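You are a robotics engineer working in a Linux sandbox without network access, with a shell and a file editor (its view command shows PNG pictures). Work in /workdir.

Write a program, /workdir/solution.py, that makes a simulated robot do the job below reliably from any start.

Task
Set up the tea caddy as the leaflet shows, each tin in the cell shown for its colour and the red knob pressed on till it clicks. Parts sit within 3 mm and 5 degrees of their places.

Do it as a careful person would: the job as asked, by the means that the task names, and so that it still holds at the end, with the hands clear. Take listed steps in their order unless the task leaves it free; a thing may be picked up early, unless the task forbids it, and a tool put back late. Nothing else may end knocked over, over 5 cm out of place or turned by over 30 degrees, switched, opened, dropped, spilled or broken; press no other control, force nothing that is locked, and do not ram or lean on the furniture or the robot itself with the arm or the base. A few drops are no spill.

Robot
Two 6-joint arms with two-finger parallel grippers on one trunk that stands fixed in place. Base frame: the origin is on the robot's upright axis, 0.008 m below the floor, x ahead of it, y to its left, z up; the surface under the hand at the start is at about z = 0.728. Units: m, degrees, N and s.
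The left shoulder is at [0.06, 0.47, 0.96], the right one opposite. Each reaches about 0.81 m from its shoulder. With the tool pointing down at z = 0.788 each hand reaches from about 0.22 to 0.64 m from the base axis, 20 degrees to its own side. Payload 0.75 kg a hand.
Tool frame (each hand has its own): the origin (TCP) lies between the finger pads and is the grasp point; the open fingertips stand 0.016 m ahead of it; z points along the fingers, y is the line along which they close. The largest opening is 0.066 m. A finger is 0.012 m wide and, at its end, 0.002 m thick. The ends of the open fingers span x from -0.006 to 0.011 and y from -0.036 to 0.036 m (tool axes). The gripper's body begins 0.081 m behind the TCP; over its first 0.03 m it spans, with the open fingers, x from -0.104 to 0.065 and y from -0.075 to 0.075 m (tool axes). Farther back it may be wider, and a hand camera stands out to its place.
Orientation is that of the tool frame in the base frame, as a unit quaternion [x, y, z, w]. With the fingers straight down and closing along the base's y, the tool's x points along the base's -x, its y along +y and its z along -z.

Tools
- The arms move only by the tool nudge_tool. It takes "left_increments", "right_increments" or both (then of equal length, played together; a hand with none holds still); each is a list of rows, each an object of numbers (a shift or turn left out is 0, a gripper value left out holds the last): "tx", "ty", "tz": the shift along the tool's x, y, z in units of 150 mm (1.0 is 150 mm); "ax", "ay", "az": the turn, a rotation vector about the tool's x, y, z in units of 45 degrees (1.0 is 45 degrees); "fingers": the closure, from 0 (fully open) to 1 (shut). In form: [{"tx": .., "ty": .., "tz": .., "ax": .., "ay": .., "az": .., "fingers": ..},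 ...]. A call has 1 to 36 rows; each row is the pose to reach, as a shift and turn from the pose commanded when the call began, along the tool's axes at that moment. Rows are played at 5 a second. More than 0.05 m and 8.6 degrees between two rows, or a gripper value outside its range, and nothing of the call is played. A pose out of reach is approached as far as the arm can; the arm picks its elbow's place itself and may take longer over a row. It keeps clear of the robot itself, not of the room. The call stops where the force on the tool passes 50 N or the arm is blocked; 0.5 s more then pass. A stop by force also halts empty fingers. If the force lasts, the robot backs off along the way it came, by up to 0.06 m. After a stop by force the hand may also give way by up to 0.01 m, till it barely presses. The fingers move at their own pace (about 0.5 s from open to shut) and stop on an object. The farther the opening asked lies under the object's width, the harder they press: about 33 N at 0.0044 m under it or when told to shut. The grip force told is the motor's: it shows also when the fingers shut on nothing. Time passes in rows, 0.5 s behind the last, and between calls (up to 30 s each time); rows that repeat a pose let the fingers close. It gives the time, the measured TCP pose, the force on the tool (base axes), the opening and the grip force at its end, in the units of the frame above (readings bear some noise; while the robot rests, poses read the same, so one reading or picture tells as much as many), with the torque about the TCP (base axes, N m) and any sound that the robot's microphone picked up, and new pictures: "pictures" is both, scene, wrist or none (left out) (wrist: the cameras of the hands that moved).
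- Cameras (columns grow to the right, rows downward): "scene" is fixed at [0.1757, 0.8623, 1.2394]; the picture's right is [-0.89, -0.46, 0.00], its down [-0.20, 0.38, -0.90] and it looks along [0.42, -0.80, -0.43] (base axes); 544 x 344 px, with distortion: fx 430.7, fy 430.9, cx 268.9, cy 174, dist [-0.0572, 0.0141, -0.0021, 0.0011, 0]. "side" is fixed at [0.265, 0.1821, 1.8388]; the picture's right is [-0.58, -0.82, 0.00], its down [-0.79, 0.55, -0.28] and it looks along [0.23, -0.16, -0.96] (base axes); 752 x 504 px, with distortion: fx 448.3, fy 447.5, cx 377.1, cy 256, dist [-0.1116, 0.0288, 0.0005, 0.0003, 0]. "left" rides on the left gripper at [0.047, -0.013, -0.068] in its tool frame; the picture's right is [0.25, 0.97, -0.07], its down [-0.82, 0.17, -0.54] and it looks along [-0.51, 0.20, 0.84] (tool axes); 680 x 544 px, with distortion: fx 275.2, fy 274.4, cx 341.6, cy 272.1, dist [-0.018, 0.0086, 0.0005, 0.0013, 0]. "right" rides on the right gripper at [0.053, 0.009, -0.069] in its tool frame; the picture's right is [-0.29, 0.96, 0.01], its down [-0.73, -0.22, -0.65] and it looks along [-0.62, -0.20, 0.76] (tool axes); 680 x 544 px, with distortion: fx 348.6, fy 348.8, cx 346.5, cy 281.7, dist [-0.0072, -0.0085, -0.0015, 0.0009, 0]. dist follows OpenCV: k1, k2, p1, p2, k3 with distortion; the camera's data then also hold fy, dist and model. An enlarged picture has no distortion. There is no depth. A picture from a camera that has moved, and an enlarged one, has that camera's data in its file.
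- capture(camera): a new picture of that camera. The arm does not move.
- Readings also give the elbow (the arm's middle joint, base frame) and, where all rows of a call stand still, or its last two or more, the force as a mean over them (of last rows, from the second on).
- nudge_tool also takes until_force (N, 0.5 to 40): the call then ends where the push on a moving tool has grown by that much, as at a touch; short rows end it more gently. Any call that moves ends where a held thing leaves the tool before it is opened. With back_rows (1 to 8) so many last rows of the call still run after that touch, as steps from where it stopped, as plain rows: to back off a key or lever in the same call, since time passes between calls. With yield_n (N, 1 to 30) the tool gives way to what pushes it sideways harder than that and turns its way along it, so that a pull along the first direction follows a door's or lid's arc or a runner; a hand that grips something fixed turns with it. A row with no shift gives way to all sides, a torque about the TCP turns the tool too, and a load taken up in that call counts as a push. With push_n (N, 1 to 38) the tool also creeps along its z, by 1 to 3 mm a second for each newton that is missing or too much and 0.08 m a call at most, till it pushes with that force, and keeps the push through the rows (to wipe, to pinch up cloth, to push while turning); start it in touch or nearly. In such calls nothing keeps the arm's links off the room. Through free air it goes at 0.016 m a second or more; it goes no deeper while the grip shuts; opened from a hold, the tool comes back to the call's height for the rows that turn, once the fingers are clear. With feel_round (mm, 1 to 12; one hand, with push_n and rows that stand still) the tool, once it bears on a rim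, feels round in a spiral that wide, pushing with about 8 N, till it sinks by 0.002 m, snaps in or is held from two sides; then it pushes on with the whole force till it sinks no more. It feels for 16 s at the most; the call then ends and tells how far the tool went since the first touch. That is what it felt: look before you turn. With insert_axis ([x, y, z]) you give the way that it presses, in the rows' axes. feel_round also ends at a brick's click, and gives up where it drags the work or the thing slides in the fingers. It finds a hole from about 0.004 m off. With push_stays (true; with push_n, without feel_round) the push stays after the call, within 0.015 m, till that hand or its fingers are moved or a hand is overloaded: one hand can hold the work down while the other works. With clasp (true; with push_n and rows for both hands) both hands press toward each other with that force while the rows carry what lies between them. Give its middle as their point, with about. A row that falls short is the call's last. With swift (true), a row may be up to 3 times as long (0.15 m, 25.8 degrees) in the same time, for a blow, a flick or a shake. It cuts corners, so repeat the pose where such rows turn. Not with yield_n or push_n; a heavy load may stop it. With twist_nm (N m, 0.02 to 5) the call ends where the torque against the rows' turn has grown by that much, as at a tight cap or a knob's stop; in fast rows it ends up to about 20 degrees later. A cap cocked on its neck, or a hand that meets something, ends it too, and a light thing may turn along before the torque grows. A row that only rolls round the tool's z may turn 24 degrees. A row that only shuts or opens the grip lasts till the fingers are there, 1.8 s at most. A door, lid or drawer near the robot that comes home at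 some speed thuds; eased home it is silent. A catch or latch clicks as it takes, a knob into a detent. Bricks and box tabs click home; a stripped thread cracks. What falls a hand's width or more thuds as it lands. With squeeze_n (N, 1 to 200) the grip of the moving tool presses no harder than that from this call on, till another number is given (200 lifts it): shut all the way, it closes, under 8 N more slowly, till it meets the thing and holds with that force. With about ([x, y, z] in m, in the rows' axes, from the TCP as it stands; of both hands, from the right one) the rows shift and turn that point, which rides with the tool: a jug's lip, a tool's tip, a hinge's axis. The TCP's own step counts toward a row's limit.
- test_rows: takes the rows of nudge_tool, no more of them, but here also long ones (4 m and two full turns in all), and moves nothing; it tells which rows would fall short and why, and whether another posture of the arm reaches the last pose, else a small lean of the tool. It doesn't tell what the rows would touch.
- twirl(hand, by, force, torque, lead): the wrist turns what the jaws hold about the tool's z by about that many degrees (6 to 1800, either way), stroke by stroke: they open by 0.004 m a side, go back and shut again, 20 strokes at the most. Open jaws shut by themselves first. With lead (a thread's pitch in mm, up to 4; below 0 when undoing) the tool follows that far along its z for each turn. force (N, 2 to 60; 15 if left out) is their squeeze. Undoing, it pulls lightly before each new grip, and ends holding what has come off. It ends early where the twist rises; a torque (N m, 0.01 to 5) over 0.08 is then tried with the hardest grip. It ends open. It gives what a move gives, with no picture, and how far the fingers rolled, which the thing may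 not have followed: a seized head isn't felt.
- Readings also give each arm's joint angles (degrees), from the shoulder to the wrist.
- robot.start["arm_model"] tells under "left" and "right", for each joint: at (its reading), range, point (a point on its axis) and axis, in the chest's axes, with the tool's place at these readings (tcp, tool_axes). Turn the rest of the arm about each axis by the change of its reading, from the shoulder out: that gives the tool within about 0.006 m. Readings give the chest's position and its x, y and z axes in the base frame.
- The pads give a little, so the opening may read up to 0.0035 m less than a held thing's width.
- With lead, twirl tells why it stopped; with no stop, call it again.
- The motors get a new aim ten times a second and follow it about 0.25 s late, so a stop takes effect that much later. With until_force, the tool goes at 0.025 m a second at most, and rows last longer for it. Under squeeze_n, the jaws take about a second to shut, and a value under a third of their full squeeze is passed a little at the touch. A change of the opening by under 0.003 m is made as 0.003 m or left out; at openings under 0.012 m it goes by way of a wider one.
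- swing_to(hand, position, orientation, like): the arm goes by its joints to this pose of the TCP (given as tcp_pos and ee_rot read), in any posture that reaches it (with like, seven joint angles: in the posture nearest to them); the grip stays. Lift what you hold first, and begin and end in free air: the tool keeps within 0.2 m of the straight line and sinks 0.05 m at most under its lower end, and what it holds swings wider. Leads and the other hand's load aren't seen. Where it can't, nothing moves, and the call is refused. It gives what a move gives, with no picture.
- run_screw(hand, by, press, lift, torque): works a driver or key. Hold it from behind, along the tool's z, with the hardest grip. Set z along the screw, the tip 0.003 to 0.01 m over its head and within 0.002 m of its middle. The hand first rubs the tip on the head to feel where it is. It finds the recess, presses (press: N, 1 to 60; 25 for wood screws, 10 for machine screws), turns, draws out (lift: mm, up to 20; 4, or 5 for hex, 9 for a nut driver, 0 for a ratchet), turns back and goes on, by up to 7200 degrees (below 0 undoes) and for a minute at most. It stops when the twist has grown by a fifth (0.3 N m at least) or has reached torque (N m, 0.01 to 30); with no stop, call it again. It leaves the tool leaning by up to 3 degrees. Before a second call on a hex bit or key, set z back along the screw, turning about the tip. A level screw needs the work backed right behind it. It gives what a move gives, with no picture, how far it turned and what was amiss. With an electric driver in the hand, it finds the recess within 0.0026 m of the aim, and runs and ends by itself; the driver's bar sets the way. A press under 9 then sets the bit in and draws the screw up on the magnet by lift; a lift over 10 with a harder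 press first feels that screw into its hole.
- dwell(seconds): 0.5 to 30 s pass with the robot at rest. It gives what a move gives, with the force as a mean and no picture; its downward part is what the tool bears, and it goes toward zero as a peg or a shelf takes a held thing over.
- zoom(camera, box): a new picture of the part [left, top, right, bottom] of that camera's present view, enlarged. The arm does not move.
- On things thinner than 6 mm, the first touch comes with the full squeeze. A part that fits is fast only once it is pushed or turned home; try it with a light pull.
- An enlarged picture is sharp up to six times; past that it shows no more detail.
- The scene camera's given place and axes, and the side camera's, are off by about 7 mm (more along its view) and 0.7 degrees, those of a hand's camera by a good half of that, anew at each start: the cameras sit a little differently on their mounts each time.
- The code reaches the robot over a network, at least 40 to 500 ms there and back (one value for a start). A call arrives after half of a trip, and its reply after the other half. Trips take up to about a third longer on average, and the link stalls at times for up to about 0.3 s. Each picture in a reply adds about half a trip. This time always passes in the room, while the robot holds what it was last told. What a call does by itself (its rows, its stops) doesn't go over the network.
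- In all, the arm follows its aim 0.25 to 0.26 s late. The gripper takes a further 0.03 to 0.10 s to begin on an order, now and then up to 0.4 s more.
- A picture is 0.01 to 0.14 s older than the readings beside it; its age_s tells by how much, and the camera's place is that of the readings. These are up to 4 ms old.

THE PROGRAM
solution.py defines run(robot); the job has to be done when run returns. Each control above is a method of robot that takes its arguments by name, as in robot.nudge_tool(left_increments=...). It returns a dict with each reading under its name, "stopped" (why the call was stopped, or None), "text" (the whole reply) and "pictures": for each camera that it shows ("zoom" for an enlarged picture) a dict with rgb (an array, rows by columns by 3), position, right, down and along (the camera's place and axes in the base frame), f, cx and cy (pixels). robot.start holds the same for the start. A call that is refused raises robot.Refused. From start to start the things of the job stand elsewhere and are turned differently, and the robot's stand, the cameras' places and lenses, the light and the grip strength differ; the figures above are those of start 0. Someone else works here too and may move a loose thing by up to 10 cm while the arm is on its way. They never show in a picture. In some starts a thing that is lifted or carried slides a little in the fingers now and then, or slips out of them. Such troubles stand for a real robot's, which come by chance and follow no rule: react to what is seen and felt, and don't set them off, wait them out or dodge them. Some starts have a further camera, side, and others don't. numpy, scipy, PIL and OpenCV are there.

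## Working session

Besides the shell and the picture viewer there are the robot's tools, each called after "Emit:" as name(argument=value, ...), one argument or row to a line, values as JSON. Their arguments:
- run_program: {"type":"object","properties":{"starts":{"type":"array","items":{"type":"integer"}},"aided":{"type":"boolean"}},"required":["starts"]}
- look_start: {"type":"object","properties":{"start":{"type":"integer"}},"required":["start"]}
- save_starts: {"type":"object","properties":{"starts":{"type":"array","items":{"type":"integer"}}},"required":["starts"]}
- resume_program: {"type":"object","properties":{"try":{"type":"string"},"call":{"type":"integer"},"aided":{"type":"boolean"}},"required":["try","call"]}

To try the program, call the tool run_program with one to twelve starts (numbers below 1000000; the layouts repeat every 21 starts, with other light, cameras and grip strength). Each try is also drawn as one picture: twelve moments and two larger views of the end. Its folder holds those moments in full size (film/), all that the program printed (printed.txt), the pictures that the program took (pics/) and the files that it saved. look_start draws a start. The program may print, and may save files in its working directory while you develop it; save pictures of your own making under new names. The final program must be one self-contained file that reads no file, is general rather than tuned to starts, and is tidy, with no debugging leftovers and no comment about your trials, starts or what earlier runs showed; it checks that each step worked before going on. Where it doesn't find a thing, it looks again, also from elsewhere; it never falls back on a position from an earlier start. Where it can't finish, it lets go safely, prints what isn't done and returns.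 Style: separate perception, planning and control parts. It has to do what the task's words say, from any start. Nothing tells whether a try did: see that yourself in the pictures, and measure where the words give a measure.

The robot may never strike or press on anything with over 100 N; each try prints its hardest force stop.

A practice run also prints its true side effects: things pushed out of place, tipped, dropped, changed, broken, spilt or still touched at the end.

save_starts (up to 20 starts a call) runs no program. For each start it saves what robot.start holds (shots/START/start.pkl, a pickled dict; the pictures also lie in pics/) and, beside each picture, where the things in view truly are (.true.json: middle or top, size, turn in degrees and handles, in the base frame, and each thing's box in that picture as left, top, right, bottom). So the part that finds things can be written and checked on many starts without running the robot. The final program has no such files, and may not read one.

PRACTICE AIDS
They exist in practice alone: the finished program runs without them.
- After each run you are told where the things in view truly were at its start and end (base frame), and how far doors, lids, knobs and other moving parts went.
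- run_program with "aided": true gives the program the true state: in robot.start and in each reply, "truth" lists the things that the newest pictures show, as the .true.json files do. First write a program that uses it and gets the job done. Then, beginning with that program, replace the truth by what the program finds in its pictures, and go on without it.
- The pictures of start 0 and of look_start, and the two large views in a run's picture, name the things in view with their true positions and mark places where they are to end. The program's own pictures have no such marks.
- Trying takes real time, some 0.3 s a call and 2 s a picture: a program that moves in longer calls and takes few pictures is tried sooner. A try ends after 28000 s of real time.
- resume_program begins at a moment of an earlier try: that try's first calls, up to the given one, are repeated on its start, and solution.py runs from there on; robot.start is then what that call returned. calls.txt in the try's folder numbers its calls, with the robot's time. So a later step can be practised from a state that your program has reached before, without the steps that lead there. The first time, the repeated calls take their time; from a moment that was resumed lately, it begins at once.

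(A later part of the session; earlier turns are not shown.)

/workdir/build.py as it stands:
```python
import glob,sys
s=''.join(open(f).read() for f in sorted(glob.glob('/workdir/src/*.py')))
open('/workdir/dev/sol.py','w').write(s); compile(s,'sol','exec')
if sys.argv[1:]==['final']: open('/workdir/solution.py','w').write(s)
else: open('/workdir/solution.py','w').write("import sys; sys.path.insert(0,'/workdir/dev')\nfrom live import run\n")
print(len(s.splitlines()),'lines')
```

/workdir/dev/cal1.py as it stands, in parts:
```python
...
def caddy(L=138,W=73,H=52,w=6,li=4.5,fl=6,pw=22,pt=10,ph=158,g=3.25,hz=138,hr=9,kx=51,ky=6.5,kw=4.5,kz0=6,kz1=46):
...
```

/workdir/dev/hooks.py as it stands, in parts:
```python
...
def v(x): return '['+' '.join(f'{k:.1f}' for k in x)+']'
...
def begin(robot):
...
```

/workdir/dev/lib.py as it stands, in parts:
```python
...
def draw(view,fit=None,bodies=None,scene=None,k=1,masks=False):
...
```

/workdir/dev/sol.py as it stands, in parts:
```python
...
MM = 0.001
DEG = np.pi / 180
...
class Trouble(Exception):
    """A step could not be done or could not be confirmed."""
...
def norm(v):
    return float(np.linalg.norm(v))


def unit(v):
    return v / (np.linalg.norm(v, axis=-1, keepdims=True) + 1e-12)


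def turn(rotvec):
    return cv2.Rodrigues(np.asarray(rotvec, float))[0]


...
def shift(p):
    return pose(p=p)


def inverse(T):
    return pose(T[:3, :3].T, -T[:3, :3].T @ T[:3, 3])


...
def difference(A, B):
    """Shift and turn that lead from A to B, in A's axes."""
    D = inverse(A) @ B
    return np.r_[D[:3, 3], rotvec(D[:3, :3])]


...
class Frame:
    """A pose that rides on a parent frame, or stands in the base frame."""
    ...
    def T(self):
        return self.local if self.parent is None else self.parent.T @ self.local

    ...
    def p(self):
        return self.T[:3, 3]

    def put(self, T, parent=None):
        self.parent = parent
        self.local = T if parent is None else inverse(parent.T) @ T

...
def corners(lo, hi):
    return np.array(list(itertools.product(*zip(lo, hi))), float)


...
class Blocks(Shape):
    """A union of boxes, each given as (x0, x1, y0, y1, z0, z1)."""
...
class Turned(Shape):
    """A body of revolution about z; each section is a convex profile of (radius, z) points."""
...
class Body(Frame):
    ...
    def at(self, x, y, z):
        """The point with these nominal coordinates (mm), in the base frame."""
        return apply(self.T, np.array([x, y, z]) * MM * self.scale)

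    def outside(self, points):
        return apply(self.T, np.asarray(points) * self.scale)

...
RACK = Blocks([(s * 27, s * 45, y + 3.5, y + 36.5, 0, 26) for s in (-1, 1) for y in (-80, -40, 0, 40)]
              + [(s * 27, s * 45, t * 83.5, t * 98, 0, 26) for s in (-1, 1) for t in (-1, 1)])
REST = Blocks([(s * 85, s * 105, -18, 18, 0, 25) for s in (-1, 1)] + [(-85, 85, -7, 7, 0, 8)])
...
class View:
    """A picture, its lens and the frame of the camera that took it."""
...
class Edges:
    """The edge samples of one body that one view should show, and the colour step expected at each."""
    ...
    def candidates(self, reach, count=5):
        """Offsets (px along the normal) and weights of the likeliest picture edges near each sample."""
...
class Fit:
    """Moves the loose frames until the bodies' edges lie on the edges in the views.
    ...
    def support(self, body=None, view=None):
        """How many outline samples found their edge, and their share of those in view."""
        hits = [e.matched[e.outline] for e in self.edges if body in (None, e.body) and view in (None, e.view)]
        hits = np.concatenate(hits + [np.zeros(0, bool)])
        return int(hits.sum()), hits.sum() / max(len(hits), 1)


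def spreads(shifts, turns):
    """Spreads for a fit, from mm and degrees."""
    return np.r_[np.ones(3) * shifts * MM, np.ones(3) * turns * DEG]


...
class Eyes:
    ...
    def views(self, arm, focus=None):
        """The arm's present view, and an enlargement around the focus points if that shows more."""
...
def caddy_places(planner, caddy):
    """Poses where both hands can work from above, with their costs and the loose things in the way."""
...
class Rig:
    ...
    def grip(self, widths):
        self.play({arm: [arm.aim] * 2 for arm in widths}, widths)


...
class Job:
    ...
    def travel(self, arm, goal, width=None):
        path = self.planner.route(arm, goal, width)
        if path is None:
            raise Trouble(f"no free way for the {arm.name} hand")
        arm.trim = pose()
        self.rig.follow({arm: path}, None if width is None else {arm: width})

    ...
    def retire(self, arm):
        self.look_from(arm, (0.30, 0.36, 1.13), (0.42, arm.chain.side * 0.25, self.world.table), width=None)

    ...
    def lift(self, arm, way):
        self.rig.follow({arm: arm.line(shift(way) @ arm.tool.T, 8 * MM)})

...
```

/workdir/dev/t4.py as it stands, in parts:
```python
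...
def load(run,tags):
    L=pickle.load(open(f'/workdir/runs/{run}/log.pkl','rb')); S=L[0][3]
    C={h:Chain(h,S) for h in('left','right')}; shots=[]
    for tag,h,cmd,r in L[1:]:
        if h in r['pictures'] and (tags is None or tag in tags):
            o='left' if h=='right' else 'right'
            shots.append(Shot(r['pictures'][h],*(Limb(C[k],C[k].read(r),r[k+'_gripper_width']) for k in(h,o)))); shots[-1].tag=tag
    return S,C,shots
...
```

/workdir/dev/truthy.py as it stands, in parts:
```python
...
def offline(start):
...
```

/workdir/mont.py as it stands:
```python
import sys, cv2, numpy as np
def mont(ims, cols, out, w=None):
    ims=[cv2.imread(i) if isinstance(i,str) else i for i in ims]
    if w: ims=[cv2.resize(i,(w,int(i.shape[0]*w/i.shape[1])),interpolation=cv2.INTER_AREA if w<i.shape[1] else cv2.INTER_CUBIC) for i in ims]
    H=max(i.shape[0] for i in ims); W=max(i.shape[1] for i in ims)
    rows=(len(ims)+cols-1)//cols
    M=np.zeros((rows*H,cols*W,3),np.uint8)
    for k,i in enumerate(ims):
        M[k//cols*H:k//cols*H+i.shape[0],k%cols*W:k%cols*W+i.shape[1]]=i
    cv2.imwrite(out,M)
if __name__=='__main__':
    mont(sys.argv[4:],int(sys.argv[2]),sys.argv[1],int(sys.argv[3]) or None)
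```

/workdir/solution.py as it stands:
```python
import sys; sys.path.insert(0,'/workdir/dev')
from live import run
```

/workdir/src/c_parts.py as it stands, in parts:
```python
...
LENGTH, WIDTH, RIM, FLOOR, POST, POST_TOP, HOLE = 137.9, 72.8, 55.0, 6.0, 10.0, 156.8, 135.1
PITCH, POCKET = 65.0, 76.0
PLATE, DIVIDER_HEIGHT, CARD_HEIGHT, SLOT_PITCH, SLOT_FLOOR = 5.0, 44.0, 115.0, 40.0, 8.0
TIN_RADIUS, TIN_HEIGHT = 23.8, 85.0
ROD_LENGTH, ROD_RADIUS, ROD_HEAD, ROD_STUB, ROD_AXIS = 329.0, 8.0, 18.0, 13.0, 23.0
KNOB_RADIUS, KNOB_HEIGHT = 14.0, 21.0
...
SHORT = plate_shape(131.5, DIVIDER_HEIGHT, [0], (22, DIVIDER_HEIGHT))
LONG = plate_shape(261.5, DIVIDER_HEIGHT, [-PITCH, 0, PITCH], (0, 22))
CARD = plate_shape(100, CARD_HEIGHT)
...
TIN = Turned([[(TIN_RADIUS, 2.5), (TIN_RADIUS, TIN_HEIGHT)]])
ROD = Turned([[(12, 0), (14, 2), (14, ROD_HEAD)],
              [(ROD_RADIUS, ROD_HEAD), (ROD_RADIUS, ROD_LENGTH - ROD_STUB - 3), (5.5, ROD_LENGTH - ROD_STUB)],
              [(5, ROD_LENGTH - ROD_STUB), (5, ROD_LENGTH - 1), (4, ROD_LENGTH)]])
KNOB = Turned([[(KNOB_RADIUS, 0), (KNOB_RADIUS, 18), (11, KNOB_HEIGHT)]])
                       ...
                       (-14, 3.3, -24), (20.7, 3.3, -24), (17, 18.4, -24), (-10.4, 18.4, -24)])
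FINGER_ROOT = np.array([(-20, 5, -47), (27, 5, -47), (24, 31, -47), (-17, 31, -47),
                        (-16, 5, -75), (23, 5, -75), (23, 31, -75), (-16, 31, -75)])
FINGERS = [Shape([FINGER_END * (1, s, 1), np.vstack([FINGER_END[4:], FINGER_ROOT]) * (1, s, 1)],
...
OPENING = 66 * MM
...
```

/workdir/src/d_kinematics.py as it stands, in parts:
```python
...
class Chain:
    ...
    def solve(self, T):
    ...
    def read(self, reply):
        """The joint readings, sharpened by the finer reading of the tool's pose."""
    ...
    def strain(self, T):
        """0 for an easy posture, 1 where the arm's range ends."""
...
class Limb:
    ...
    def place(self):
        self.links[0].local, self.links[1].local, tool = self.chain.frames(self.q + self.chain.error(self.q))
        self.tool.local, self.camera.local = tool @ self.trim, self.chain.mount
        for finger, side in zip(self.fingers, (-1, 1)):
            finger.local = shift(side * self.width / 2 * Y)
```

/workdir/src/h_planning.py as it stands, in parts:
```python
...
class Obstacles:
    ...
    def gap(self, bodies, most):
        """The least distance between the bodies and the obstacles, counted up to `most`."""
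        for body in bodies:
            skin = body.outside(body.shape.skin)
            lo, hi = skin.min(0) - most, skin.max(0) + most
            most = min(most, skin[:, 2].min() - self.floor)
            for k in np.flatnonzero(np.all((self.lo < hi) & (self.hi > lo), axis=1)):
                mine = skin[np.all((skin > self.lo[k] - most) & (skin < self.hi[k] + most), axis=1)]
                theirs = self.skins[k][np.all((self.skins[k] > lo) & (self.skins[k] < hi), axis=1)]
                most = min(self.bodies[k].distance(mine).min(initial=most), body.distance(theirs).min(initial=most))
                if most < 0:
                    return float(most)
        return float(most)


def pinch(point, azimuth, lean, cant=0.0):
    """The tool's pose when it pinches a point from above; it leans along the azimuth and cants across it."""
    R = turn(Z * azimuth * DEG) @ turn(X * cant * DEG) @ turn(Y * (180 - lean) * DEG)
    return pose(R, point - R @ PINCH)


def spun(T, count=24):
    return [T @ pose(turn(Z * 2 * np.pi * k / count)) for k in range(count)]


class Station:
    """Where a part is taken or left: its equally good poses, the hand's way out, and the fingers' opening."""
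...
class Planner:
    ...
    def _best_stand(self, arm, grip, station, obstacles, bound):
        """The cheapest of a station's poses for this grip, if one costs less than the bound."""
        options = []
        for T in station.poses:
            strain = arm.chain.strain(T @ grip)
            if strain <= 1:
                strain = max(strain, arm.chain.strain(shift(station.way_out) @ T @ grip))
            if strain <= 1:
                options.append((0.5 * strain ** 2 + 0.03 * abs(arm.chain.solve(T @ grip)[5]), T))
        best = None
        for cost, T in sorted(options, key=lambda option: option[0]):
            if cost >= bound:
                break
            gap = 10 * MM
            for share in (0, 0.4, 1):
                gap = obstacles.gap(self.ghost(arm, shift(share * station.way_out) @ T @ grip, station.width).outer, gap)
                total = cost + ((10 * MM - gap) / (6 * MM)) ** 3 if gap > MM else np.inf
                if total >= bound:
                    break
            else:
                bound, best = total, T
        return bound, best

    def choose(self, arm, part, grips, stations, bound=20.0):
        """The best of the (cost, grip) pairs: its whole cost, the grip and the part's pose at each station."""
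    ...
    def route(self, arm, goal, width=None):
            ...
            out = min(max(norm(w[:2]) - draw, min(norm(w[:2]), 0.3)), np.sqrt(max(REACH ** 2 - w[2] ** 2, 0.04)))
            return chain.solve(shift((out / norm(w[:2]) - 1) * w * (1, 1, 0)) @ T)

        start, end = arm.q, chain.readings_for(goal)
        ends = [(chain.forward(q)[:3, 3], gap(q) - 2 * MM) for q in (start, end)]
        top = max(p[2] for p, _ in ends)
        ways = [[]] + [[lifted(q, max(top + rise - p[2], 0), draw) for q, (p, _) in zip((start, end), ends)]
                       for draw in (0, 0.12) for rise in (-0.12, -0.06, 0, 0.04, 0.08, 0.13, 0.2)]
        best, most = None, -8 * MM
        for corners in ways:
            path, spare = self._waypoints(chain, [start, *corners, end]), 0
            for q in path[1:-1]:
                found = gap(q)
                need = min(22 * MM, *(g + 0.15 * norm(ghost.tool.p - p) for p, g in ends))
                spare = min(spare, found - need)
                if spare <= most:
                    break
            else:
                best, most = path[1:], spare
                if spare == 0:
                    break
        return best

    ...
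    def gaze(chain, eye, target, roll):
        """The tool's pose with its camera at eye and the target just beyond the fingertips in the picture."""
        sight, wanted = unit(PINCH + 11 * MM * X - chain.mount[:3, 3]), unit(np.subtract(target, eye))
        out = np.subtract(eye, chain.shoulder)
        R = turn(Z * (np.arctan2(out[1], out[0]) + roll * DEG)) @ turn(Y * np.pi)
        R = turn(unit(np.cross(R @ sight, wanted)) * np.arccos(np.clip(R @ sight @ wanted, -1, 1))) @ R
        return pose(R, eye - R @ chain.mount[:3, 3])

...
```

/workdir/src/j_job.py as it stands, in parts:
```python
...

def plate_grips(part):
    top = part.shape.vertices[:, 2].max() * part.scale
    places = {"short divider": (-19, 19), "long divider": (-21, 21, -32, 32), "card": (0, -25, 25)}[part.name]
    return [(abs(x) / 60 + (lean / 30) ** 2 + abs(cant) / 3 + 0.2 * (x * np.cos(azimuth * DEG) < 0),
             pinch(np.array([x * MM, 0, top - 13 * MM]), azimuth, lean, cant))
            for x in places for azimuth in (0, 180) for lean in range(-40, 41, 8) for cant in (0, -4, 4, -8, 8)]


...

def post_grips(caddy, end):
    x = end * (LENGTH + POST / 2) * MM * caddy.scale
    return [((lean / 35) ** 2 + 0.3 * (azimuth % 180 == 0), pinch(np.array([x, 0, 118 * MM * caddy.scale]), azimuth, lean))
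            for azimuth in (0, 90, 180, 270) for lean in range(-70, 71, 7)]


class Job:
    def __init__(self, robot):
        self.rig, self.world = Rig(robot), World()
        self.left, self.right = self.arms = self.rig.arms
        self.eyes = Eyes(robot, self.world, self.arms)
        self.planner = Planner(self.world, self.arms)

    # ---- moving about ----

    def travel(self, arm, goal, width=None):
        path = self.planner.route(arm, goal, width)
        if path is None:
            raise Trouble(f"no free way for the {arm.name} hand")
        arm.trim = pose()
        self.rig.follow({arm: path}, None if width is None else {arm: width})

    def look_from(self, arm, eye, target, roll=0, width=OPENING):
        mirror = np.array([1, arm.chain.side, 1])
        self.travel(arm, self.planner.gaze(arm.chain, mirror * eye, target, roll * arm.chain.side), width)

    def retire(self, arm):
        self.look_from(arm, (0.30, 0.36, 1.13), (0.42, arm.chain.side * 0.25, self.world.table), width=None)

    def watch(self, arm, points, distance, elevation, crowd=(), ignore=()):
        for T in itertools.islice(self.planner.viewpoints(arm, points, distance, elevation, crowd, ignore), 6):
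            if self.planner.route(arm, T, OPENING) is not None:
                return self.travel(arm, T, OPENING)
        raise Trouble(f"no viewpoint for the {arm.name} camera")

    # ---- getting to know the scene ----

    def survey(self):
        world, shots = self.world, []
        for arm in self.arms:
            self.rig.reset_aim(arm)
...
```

View /workdir/v/a.jpg

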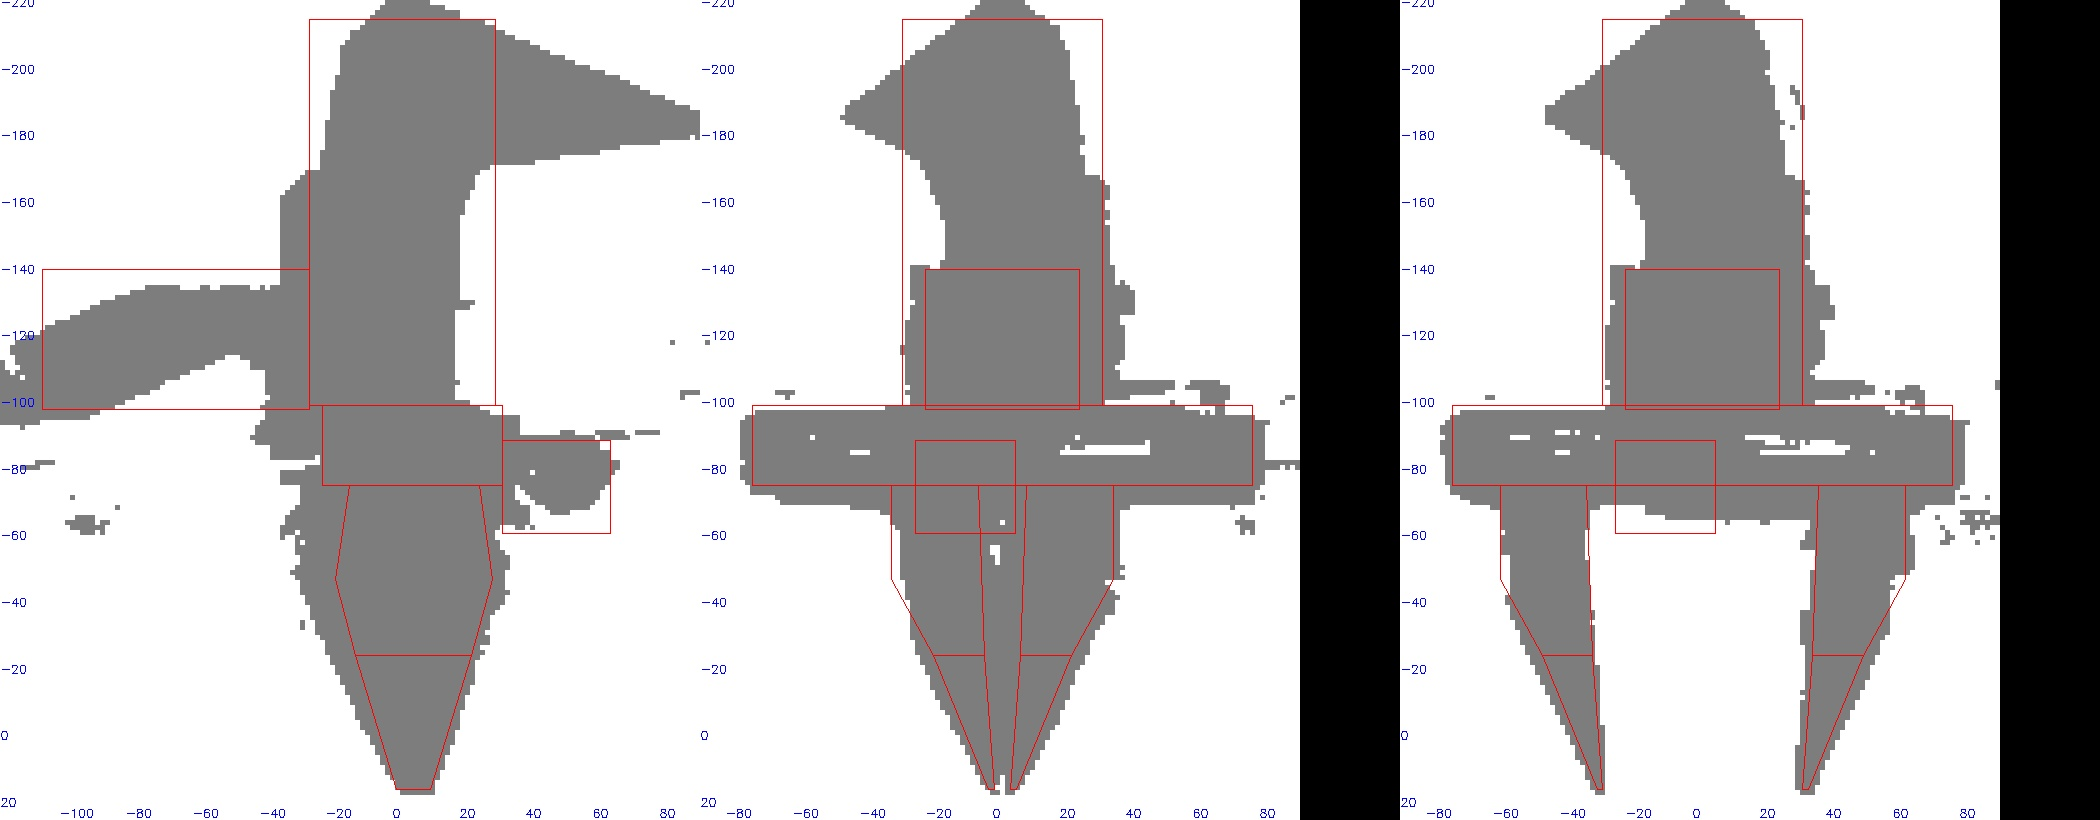

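```bash
cd /workdir && mkdir -p bak && cp -r src bak/1 && python3 - <<'E'
import re
def sub(f,a,b,n=1):
    s=open(f).read(); assert a in s,(f,a); open(f,'w').write(s.replace(a,b) if n==0 else s.replace(a,b,n))
sub('src/c_parts.py','''[(-20, 5, -47), (27, 5, -47), (24, 31, -47), (-17, 31, -47),
                        (-16, 5, -75), (23, 5, -75), (23, 31, -75), (-16, 31, -75)]''','''[(-22, 5, -44), (27, 5, -44), (24, 26, -44), (-18, 26, -44),
                        (-20, 5, -75), (25, 5, -75), (23, 26, -75), (-16, 26, -75)]''')
f='src/h_planning.py'
sub(f,'''def pinch(point, azimuth, lean, cant=0.0):
    """The tool's pose when it pinches a point from above; it leans along the azimuth and cants across it."""
    R = turn(Z * azimuth * DEG) @ turn(X * cant * DEG) @ turn(Y * (180 - lean) * DEG)''','''def pinch(point, azimuth, lean):
    """The tool's pose when it pinches a point from above, leaning along the azimuth."""
    R = turn(Z * azimuth * DEG) @ turn(Y * (180 - lean) * DEG)''')
sub(f,"if most < 0:","if most < -2 * MM:")
sub(f,"** 3 if gap > MM else","** 3 if gap > -2 * MM else")
sub(f,'''        best, most = None, -8 * MM
''','''        best, most, least = None, -np.inf, min(6 * MM, *(g for _, g in ends))
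''')
sub(f,"if spare <= most:","if spare <= most or found < least:")
s=open('src/j_job.py').read()
a=s.index('def plate_grips'); b=s.index('class Job')
open('src/j_job.py','w').write(s[:a]+s[b:])
open('src/h_planning3.py','w').write('''

def post_grips(caddy, end):
    x = end * (LENGTH + POST / 2) * MM * caddy.scale
    return [((lean / 35) ** 2 + 0.3 * (azimuth % 180 == 0), pinch(np.array([x, 0, 118 * MM * caddy.scale]), azimuth, lean))
            for azimuth in (0, 90, 180, 270) for lean in range(-70, 71, 7)]


def grips_on(part):
    """The ways to hold a part, as pairs of a cost and the tool's pose in the part's frame."""
    top = part.shape.vertices[:, 2].max() * part.scale
    if part.shape is ROD:
        return [(abs(z - 115) / 25 + (lean / 35) ** 2, pinch(z * MM * part.scale * Z, 0, side * 90 + lean))
                for z in (100, 115, 130, 145) for side in (-1, 1) for lean in range(-40, 41, 10)]
    if part.shape in (TIN, KNOB):
        depth = (18 if part.shape is TIN else 11) * MM
        return [((lean / 35) ** 2, pinch((top - depth) * Z, 0, lean)) for lean in range(-84, 85, 7)]
    places = {SHORT: (-19, 19), LONG: (-19, 19, -30, 30), CARD: (0, -25, 25)}[part.shape]
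    return [(abs(x) / 40 + (lean / 30) ** 2 + 0.2 * (x * np.cos(azimuth * DEG) < 0),
             pinch(np.array([x * MM, 0, top - 14 * MM]), azimuth, lean))
            for x in places for azimuth in (0, 180) for lean in range(-56, 57, 8)]


def thickness_of(part):
    return {TIN: 2 * TIN_RADIUS, KNOB: 2 * KNOB_RADIUS, ROD: 2 * ROD_RADIUS}.get(part.shape, PLATE) * MM * part.scale


def twins(part, T):
    """The poses in which a part looks the same as at T."""
    return spun(T, 24 if isinstance(part.shape, Turned) else 1 if part.shape is CARD else 2)


def source_of(part):
    rise, room = {LONG: (85, 10), TIN: (45, 22), KNOB: (45, 24), ROD: (45, 20)}.get(part.shape, (40, 16))
    room = 8 if part.parent else room
    return Station(twins(part, part.T), rise * MM * Z, min(thickness_of(part) + room * MM, OPENING))


class Move:
    """A planned pick and place."""

    def __init__(self, arm, part, stations, plan):
        self.arm, self.part, self.source, self.target = arm, part, stations[0], stations[-1]
        self.cost, self.grip, self.poses = plan


def plan_move(planner, arm, part, targets, bound=20.0):
    stations = [source_of(part), *targets]
    plan = planner.choose(arm, part, grips_on(part), stations, bound)
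    return plan and Move(arm, part, stations, plan)


def free_spots(planner, part, arms, avoid=()):
    """Places on the table that these arms reach and that leave room round the part, the best first."""
    world = planner.world
    grid = np.array([(x, y, world.table + 15 * MM) for x in np.arange(0.3, 0.63, 0.02) for y in np.arange(-0.5, 0.2, 0.02)])
    others = [b for b in [*world.things, *avoid] if b is not part and b.parent is None]
    room = np.min([np.linalg.norm((grid[:, None] - b.outside(b.shape.skin))[..., :2], axis=2).min(1) for b in others], axis=0)
    reach = np.max([np.linalg.norm((grid - arm.chain.shoulder)[:, :2], axis=1) for arm in arms], axis=0)
    cost = (np.maximum(0.1 - room, 0) / 0.03) ** 2 + (np.maximum(np.abs(reach - 0.46) - 0.08, 0) / 0.05) ** 2
    cost += np.linalg.norm(grid - part.p, axis=1) + 100 * (room < 0.045)
    while cost.min() < 100:
        spot = grid[np.argmin(cost)]
        yield shift((*spot[:2], world.table))
        cost += 100 * (np.linalg.norm(grid - spot, axis=1) < 0.05)


def plan_parking(planner, arm, part, arms, avoid=()):
    """A move that stands the part on a free spot."""
    for spot in itertools.islice(free_spots(planner, part, arms, avoid), 6):
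        move = plan_move(planner, arm, part, [Station(spun(spot), 45 * MM * Z, min(thickness_of(part) + 20 * MM, OPENING))], 9)
        if move:
            return move


def plan_access(planner, arm, part, arms, avoid=()):
    """A move that parks the part, or else one of the loose things that keep the hand from it."""
    small = [b for b in planner.world.things if b.shape in (TIN, KNOB) and b.parent is None and b is not part]
    lane = [Body("lane", TIN, "grey", shift(part.p + far * unit((arm.chain.shoulder - part.p) * (1, 1, 0))))
            for far in (0, 0.06, 0.12, 0.18)]
    move = plan_parking(planner, arm, part, arms, avoid)
    for other in sorted(small, key=lambda b: norm(b.p - lane[1].p))[:3]:
        move = move or plan_parking(planner, arm, other, [arm], [*avoid, *lane])
    if move is None:
        raise Trouble(f"the {arm.name} hand can't get at the {part.name}")
    return move
''')
E
python3 build.py; cat > dev/t7.py <<'E'
from truthy import *
import sys,time
ORDER='orange purple white black red green yellow teal'.split()
def lean(m): return round(np.degrees(np.arccos(-m.grip[2,2])))
for st in map(int,sys.argv[1:]):
    job=offline(st); pl=job.planner; c=job.caddy; s=c.scale; t0=time.time()
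    c.put(caddy_places(pl,c)[0][1]); out=[]
    plates=[(b,job.seat((1-k)*PITCH,0,1)) for k,b in enumerate(sorted(job.shorts,key=lambda b:b.p[0]))]+[(job.long,job.seat(0,0)),(job.card,job.seat(0,POCKET))]
    for b,seat in plates:
        m=plan_move(pl,job.left,b,[Station(twins(b,c.T@seat),(49*s+18)*MM*Z,thickness_of(b)+8*MM)])
        out.append(f'{m.cost:.1f}/{lean(m)}' if m else f'NONE{b.p.round(2)}'); b.put(c.T@seat,c)
    out.append('|')
    for k,n in enumerate(ORDER):
        b=job.tins[n]; seat=job.seat((k%4-1.5)*PITCH,(.5-k//4)*PITCH); bound=4
        tg=Station(spun(c.T@seat),(85*s+20)*MM*Z,thickness_of(b)+8*MM)
        for _ in range(6):
            m=plan_move(pl,job.right,b,[tg],bound)
            if m: out.append(f'{m.cost:.1f}/{lean(m)}'); break
            try: m=plan_access(pl,job.right,b,[job.right])
            except Trouble: out.append('NONE'); break
            m.part.put(m.poses[-1]); out.append(f'({"S" if m.part is b else "B"}{m.cost:.1f}/{lean(m)})')
            if m.part is b: bound=20
        b.put(c.T@seat,c)
    print(st,*out,f'{time.time()-t0:.0f}s',flush=True)
E
cd dev; (python3 t7.py 0 1 2 3 4 5 6 7 8 9 & python3 t7.py 10 11 12 13 14 15 16 17 18 19; wait)
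```

```text
1413 lines
10 NONE[0.4  0.33 0.73] 0.5/0 3.3/32 2.3/0 0.1/0 | 0.6/21 0.2/14 0.4/21 0.1/0 0.7/14 0.0/0 0.0/0 0.1/7 1s
0 2.7/0 0.5/0 1.3/24 5.9/0 0.1/0 | 0.7/21 0.2/14 0.1/7 0.5/21 0.6/21 0.9/28 0.1/7 0.1/0 1s
1 2.6/0 0.5/0 1.4/24 6.2/0 NONE[0.67 0.34 0.73] | 1.0/28 0.4/14 0.1/7 2.4/42 0.6/21 1.6/35 0.1/7 0.1/0 1s
11 3.1/8 0.5/0 1.4/24 5.3/0 0.1/8 | 0.4/21 1.7/42 0.4/21 0.2/7 0.2/14 0.2/14 (S2.3/49) 0.0/0 0.1/0 1s
2 6.8/8 0.5/0 2.6/24 2.4/0 0.5/0 | 1.2/35 0.5/21 0.2/14 0.1/0 0.2/14 0.0/0 0.0/0 1.7/35 1s
12 2.3/0 0.5/0 1.3/24 6.4/32 0.3/8 | 0.8/28 0.2/14 0.1/7 2.1/35 0.5/21 0.1/7 0.0/0 0.6/21 1s
3 10.5/48 0.6/0 1.6/24 3.5/8 0.5/8 | 0.8/21 0.3/14 0.2/14 0.1/0 0.6/21 0.1/7 0.0/0 0.1/0 1s
13 8.3/0 0.5/0 2.9/24 1.9/0 NONE[0.63 0.28 0.72] | 0.7/21 0.2/14 0.2/14 0.5/21 0.4/14 0.9/21 0.0/0 0.3/14 1s
4 3.8/8 0.5/0 1.5/24 4.5/0 0.1/8 | 0.7/21 0.2/14 0.2/7 2.6/42 0.3/14 (S2.5/49) 0.0/0 0.2/14 0.8/21 1s
14 NONE[0.4  0.2  0.74] 0.5/0 2.7/32 3.4/8 0.1/0 | 0.5/21 0.2/14 0.2/14 0.1/0 0.2/14 0.1/7 0.0/0 0.2/7 1s
5 NONE[0.48 0.41 0.73] 0.6/0 2.7/24 1.8/0 0.6/0 | 0.7/21 0.2/14 0.2/14 0.1/0 0.4/21 2.3/35 0.6/21 0.4/21 1s
15 3.3/0 0.5/0 1.4/24 5.0/0 0.1/0 | 0.4/21 0.2/14 0.2/7 0.1/0 0.3/14 0.0/0 0.0/0 1.5/21 1s
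16 8.6/48 0.6/0 2.4/24 3.3/8 0.1/0 | 2.0/42 0.3/14 0.3/14 0.1/0 0.2/14 0.0/0 0.0/0 0.1/0 1s
6 NONE[0.4  0.38 0.74] 0.6/0 2.7/32 3.0/8 0.1/0 | 0.8/21 0.2/14 0.2/14 1.9/28 0.4/21 0.2/7 2.1/35 0.1/0 1s
17 NONE[0.44 0.27 0.74] 0.5/0 3.7/32 1.9/0 0.2/8 | 0.6/21 0.2/14 0.2/14 0.1/0 0.5/21 1.3/28 0.0/0 0.1/7 1s
7 2.0/24 0.6/0 1.5/24 4.2/8 0.1/0 | 0.9/28 0.3/14 0.4/21 0.1/0 0.6/14 0.1/7 0.6/21 0.1/7 1s
18 NONE[0.5  0.35 0.72] 0.5/0 3.0/24 1.9/0 3.1/48 | 0.5/21 0.2/14 0.2/14 0.1/7 0.4/21 0.0/0 1.9/35 0.4/14 1s
8 2.7/24 0.5/0 2.4/24 2.8/0 NONE[0.65 0.39 0.72] | (B0.5/21) 2.5/49 1.8/35 0.2/14 0.2/14 0.2/14 0.0/0 0.0/0 0.1/7 1s
9 3.5/0 0.5/0 1.5/24 4.9/32 1.6/32 | 0.4/21 0.2/7 1.3/35 0.1/0 0.3/14 0.2/14 0.0/0 0.1/0 1s
19 NONE[0.42 0.3  0.73] 0.6/0 2.1/24 3.7/8 0.1/0 | 1.2/35 0.3/14 0.3/14 0.1/0 2.0/35 0.0/0 0.1/7 0.1/0 1s
```

```bash
cd /workdir && sed -i 's/places = {SHORT: (-19, 19),/places = {SHORT: (-19, 19, -30, 30, -40, 40),/' src/h_planning3.py && python3 build.py && cat > dev/live.py <<'E'
from hooks import *
def run(robot):
    P,job,step=begin(robot); W=job.world
    by={b.name:b for b in W.things}; out=[]
    job.retire(job.right); job.lift(job.left,.08*Z)
    def look(arm,name,p,off,r):
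        T=min((job.planner.gaze(arm.chain,p+off,p,roll) for roll in range(-150,151,30)),key=lambda T:arm.chain.strain(T)+.01*np.abs(arm.chain.solve(T)-arm.q).max())
        if arm.chain.strain(T)>1: print('strain',name); return
        try: job.travel(arm,T,OPENING)
        except Trouble: print('no way',name); return
        vs=job.eyes.views(arm,None if r is None else p+corners(-r*np.ones(3),r*np.ones(3)))
        x=vs[-1]; out.append((name,x.rgb,x.focal,x.middle,x.dist,x.camera.T.copy()))
    L,R=job.left,job.right
    for off in((-.12,0,.15),(-.05,.16,.12),(-.02,.02,.2)): look(L,'rack',by['rack'].at(0,-30,10),np.array(off),None)
    for off in((-.02,.1,.13),(.1,.05,.12),(0,0.01,.15)): look(L,'rod',job.rod.at(0,0,320),np.array(off),.02)
    look(L,'rest',job.rod.at(0,0,260),np.array((.1,.1,.12)),None)
    job.retire(L)
    for off in((.1,-.1,.12),(.02,-.02,.16)): look(R,'rod',job.rod.at(0,0,10),np.array(off),.02)
    look(R,'rest',job.rod.at(0,0,100),np.array((.12,-.1,.15)),None)
    for off in((0,0,.2),(-.06,.07,.15)): look(R,'knob',job.knob.at(0,0,10),np.array(off),.015)
    pickle.dump((out,{n:b.T for n,b in by.items()},W.scale),open('parts.pkl','wb'))
E
cat > dev/t8.py <<'E'
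exec(open('/workdir/dev/lib.py').read())
out,Ts,s=pickle.load(open(glob.glob('/workdir/runs/*/parts.pkl')[-1],'rb'))
B={n:Body(n,sh,c,Ts[n],s) for n,sh,c in(('rack',RACK,'grey'),('rest',REST,'grey'),('rod',ROD,'oak'),('knob',KNOB,'red'),('card',CARD,'blue'),('long divider',LONG,'birch'))}
V=[(n,View(dict(rgb=rgb,f=f[0],fy=f[1],cx=m[0]+.5,cy=m[1]+.5,dist=d),Frame(T))) for n,rgb,f,m,d,T in out]
ims=[]
for n in sys.argv[1:]:
    vs=[v for k,v in V if k==n]; T0=B[n].T
    f=Fit([(v,B[n]) for v in vs],list(B.values()),{B[n]:spreads(5,2) if n in('rod',) else spreads((5,5,.5),(0,0,2)),**{v.camera:spreads(.5,.1) for v in vs}},rounds=(1,.7,.5,.2,.1))
    print(n,f.support(),difference(T0,B[n].T)/spreads(1,1))
    ims+=[draw(v,f) for v in vs]
print((inverse(B['rest'].T)@B['rod'].T)[:3,3]/MM/s,(inverse(B['rack'].T)@B['card'].T)[:3,3]/MM/s)
mont(ims,3,'/workdir/v/a.jpg')
E
```

```text
1413 lines
```

Emit:
resume_program(
  try="013_start0",
  call=167,
  aided=true,
)

```text
start 0: the program ran to its end; ended at 287 s after 34 calls; force stops 0; side effects: none; picture: runs/017_start0/film.png
truly, at the start (base frame, m): tea caddy middle [0.593, -0.031, 0.812], turned -86.0 degrees; short divider middle [0.392, 0.352, 0.76], turned -93.0 degrees; short divider middle [0.435, 0.35, 0.76], turned -93.0 degrees; short divider middle [0.477, 0.348, 0.76], turned -93.0 degrees; long divider middle [0.52, 0.346, 0.76], turned -93.0 degrees; tea menu card middle [0.562, 0.344, 0.798], turned -93.0 degrees; assam tea tin middle [0.436, -0.408, 0.774], turned -80.0 degrees; green tea tin middle [0.694, -0.243, 0.774], turned -101.0 degrees; chamomile tea tin middle [0.569, -0.23, 0.774], turned -109.0 degrees; mint tea tin middle [0.544, -0.38, 0.774], turned -92.0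 degrees; rooibos tea tin middle [0.514, -0.31, 0.774], turned -72.0 degrees; berry tea tin middle [0.353, -0.251, 0.774], turned -64.0 degrees; jasmine tea tin middle [0.63, -0.431, 0.774], turned -91.0 degrees; chai tea tin middle [0.68, -0.339, 0.774], turned -92.0 degrees; caddy handle middle [0.407, 0.02, 0.754], turned 167.0 degrees; handle knob middle [0.484, -0.215, 0.739], turned -127.0 degrees
truly, at the end (base frame, m): tea caddy middle [0.27, 0.017, 0.812], turned -90.0 degrees; short divider middle [0.265, -0.052, 0.76], turned 0.0 degrees; short divider middle [0.264, 0.016, 0.76], turned 0.0 degrees; short divider middle [0.264, 0.085, 0.76], turned 0.0 degrees; long divider middle [0.519, 0.346, 0.76], turned -93.0 degrees; tea menu card middle [0.562, 0.344, 0.798], turned -93.0 degrees; assam tea tin middle [0.436, -0.408, 0.774], turned -80.0 degrees; green tea tin middle [0.694, -0.243, 0.774], turned -101.0 degrees; chamomile tea tin middle [0.569, -0.23, 0.774], turned -109.0 degrees; mint tea tin middle [0.544, -0.38, 0.774], turned -92.0 degrees; rooibos tea tin middle [0.52, -0.309, 0.774], turned -72.0 degrees; berry tea tin middle [0.345, -0.252, 0.774], turned -65.0 degrees; jasmine tea tin middle [0.63, -0.431, 0.774], turned -91.0 degrees; chai tea tin middle [0.68, -0.339, 0.774], turned -92.0 degrees; caddy handle middle [0.407, 0.02, 0.754], turned 167.0 degrees; handle knob middle [0.484, -0.215, 0.739], turned -127.0 degrees
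```

```bash
cd /workdir && python3 dev/t8.py rack rest knob
```

```text
rack (297, np.float64(0.5275310834813499)) [-1.923 -1.723 -0.319  0.     0.     0.249]
rest (51, np.float64(0.5368421052631579)) [-2.583 -0.906  0.075  0.     0.    -0.114]
knob (77, np.float64(0.9166666666666666)) [-1.294  0.018 -0.523  0.     0.     0.   ]
[-162.067    0.532   25.017] [ 1.975 81.237  8.301]
```

View /workdir/v/a.jpg

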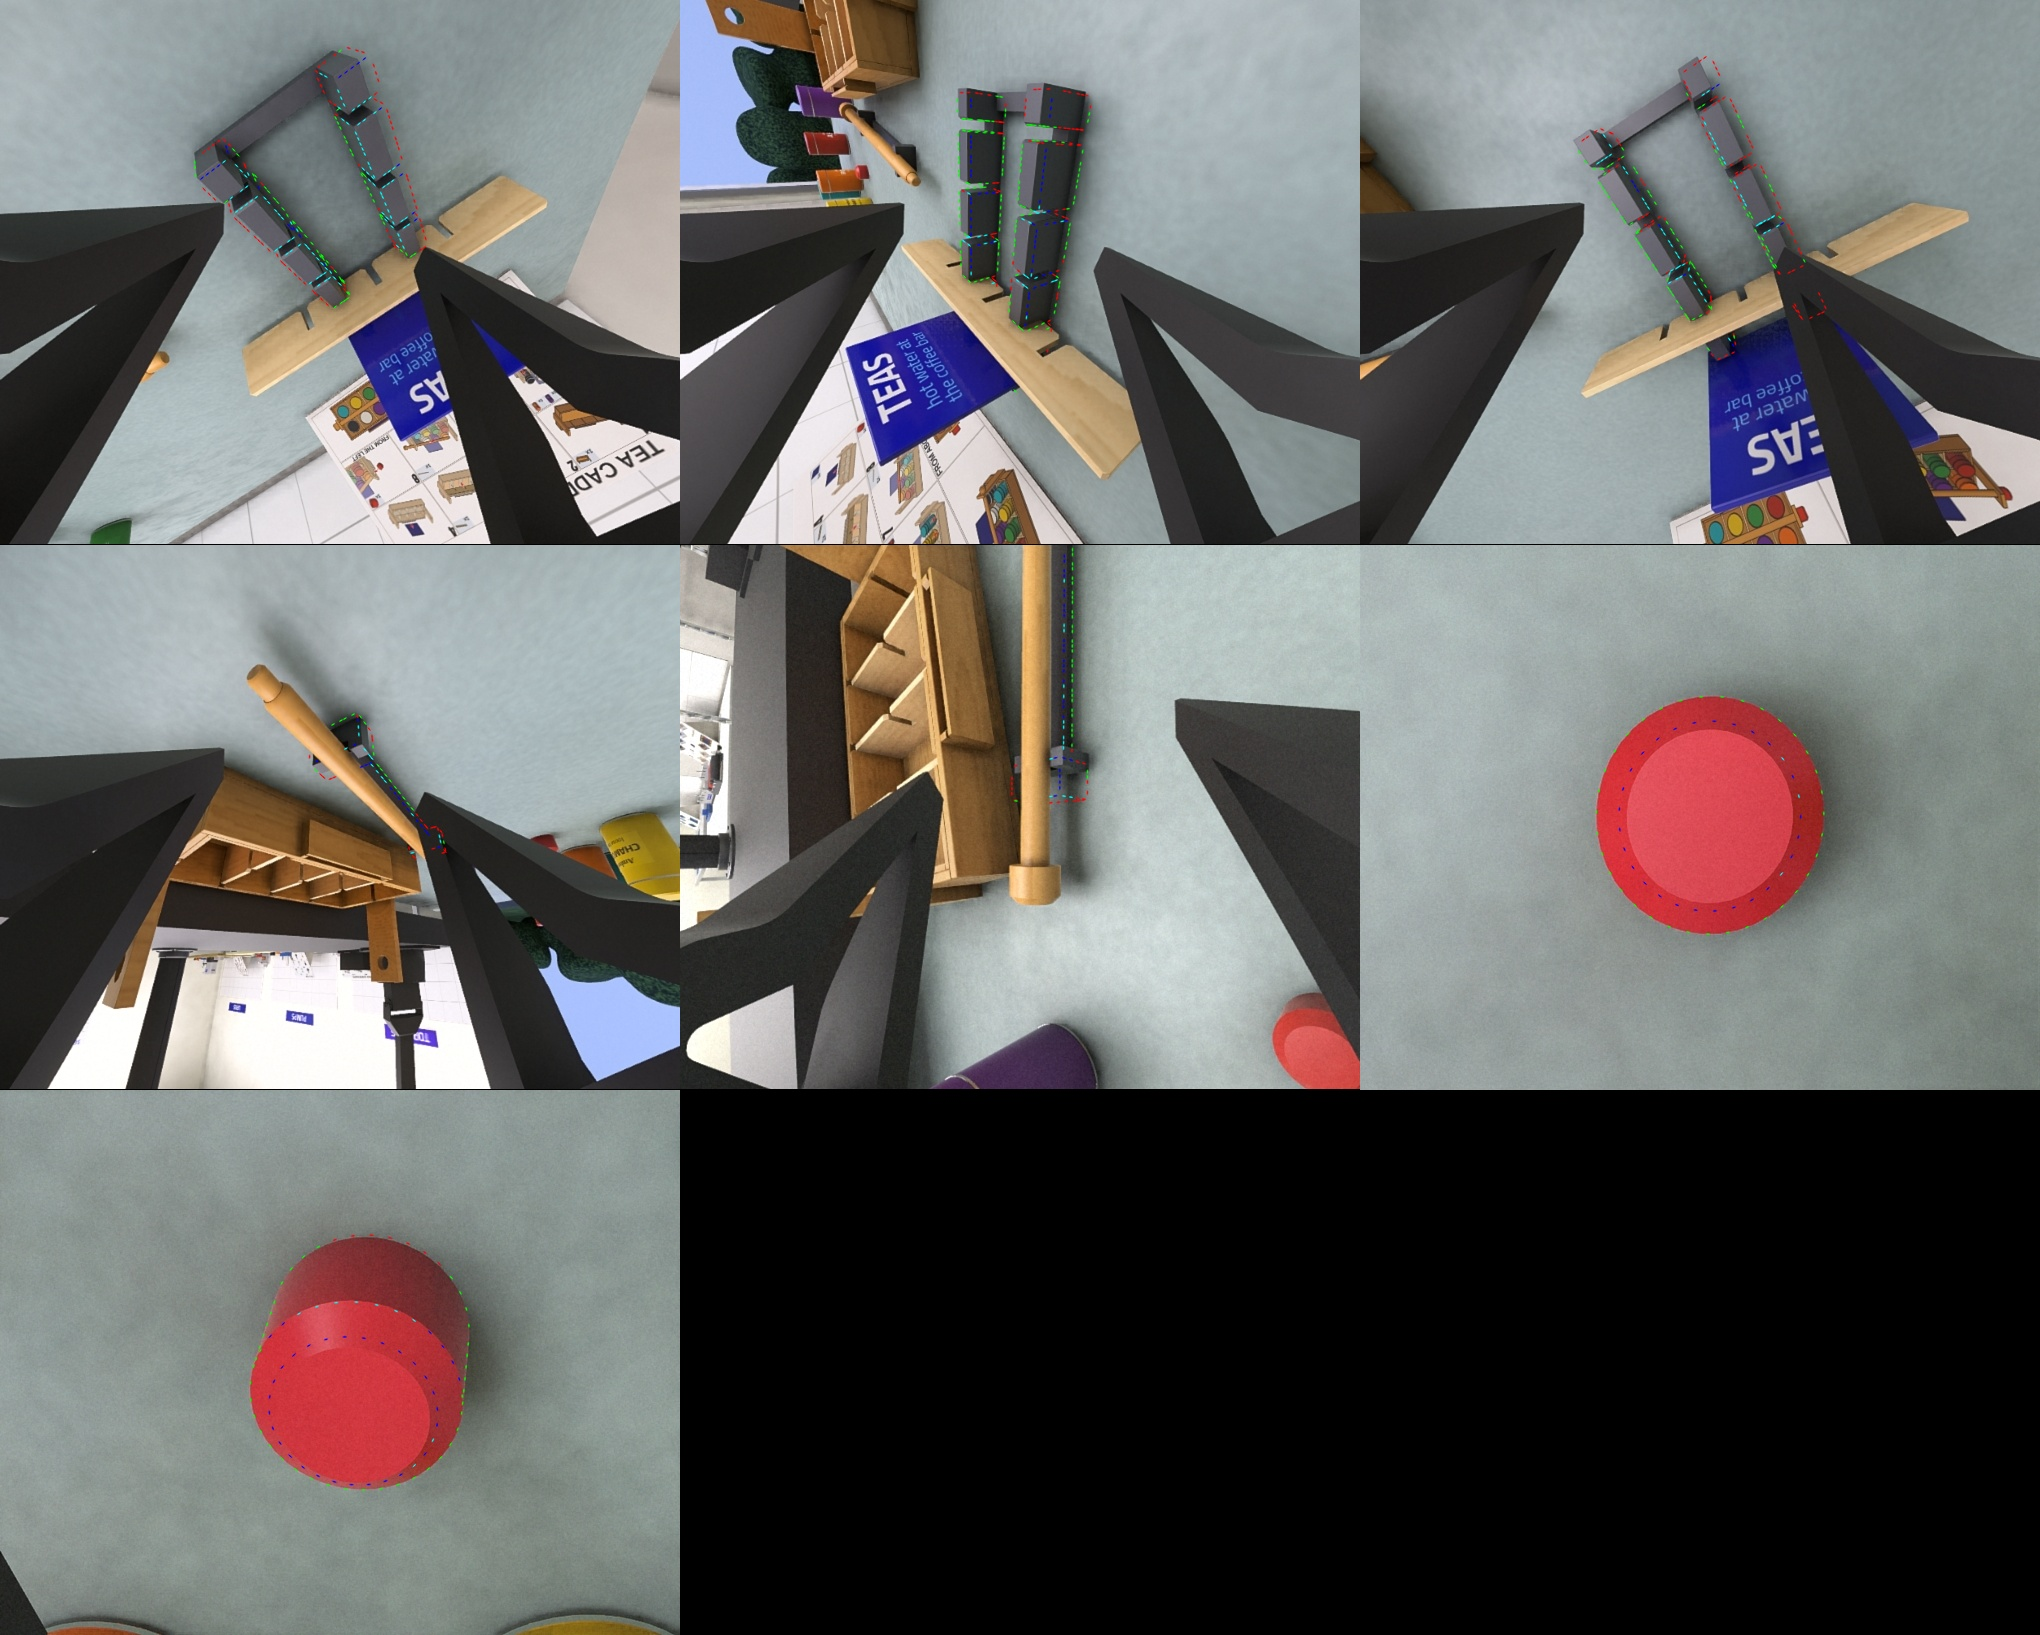

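```bash
cd /workdir && cat > dev/t9.py <<'E'
exec(open('/workdir/dev/t8.py').read().split('ims=[]')[0])
M=dict(
rack=(lambda a,b,h,e,g,c,w: Blocks([(s*a,s*b,y+g,y+40-g,8,h) for s in(-1,1) for y in(-80,-40,0,40)]+[(s*a,s*b,t*(80+g),t*e,8,h) for s in(-1,1) for t in(-1,1)]+[(s*a,s*b,-e,e,0,8) for s in(-1,1)]+[(-a,a,t*(e-w),t*e,0,c) for t in(-1,1)]),[28,42,26,96,3.2,8,12]),
rest=(lambda a,b,w,h,u,k,g,l: Blocks([(s*a,s*b,t*g,t*w,l,h) for s in(-1,1) for t in(-1,1)]+[(s*a,s*b,-w,w,0,l) for s in(-1,1)]+[(-a,a,-u,u,0,k)]),[86,98,18,22,7,6,9,17]),
knob=(lambda r,h,r1,h1: Turned([[(r,0),(r,h),(r1,h1)]]),[14,18,10,22]),
rod=(lambda r0,c,R,H,r,s,c1,r1,rs,L,c2: Turned([[(r0,0),(R,c),(R,H)],[(r,H),(r,L-s-c1),(r1,L-s)],[(rs,L-s),(rs,L-c2),(rs-c2,L)]]),[11,3,14,18,8,12,3,6,5,329,1]))
ims=[]
for n in sys.argv[1:]:
    mk,p=M[n]; p=np.array(p,float); b=B[n]; vs=[v for k,v in V if k==n or (n=='rod' and k=='rest')]
    def score(p,sg):
        b.shape=mk(*p); t=[]
        for v in vs:
            e=Edges(v,b,list(B.values())); e.place(); o,w=e.candidates(12); t.append((np.minimum(w*3,1)*np.exp(-o**2/2/sg**2)).max(1))
        return np.concatenate(t).mean()
    for st,sg in((1.5,4),(1,3),(1,3),(.5,2),(.5,2),(.25,1.2),(.25,1.2),(.12,1)):
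        b.shape=mk(*p); f=Fit([(v,b) for v in vs],list(B.values()),{b:spreads(2,.5) if n in('rod',) else spreads((3,3,.3),(0,0,1)),**{v.camera:spreads(.5,.1) for v in vs}},rounds=(1,.5,.2,.1))
        for i in range(len(p)):
            p=max((p+d*st*np.eye(len(p))[i] for d in(0,-1,1) if p[i]+d*st>.2),key=lambda q:score(q,sg))
    b.shape=mk(*p); print(n,p.round(1),f.support()); ims+=[draw(v,f) for v in vs][:5]
mont(ims[-5:],3,'/workdir/v/a.jpg',500)
print((inverse(B['rest'].T)@B['rod'].T)[:3,3]/MM/s,(inverse(B['rack'].T)@B['card'].T)[:3,3]/MM/s,s)
E
python3 dev/t9.py rack rest knob rod
```

```text
rack [29.  41.  27.9 99.1  3.   9.5 11.8] (367, np.float64(0.6834264432029795))
rest [85.6 96.5 17.6 23.4  6.   5.2  5.9 16.9] (89, np.float64(0.7478991596638656))
knob [14.  17.4 10.  21.5] (84, np.float64(1.0))
rod [ 10.    4.   14.   19.5   8.   12.    3.    3.9   5.5 329.    1.2] (495, np.float64(0.895117540687161))
[-168.139    0.84    25.035] [ 0.14  81.691  8.105] 1.061214718074334
```

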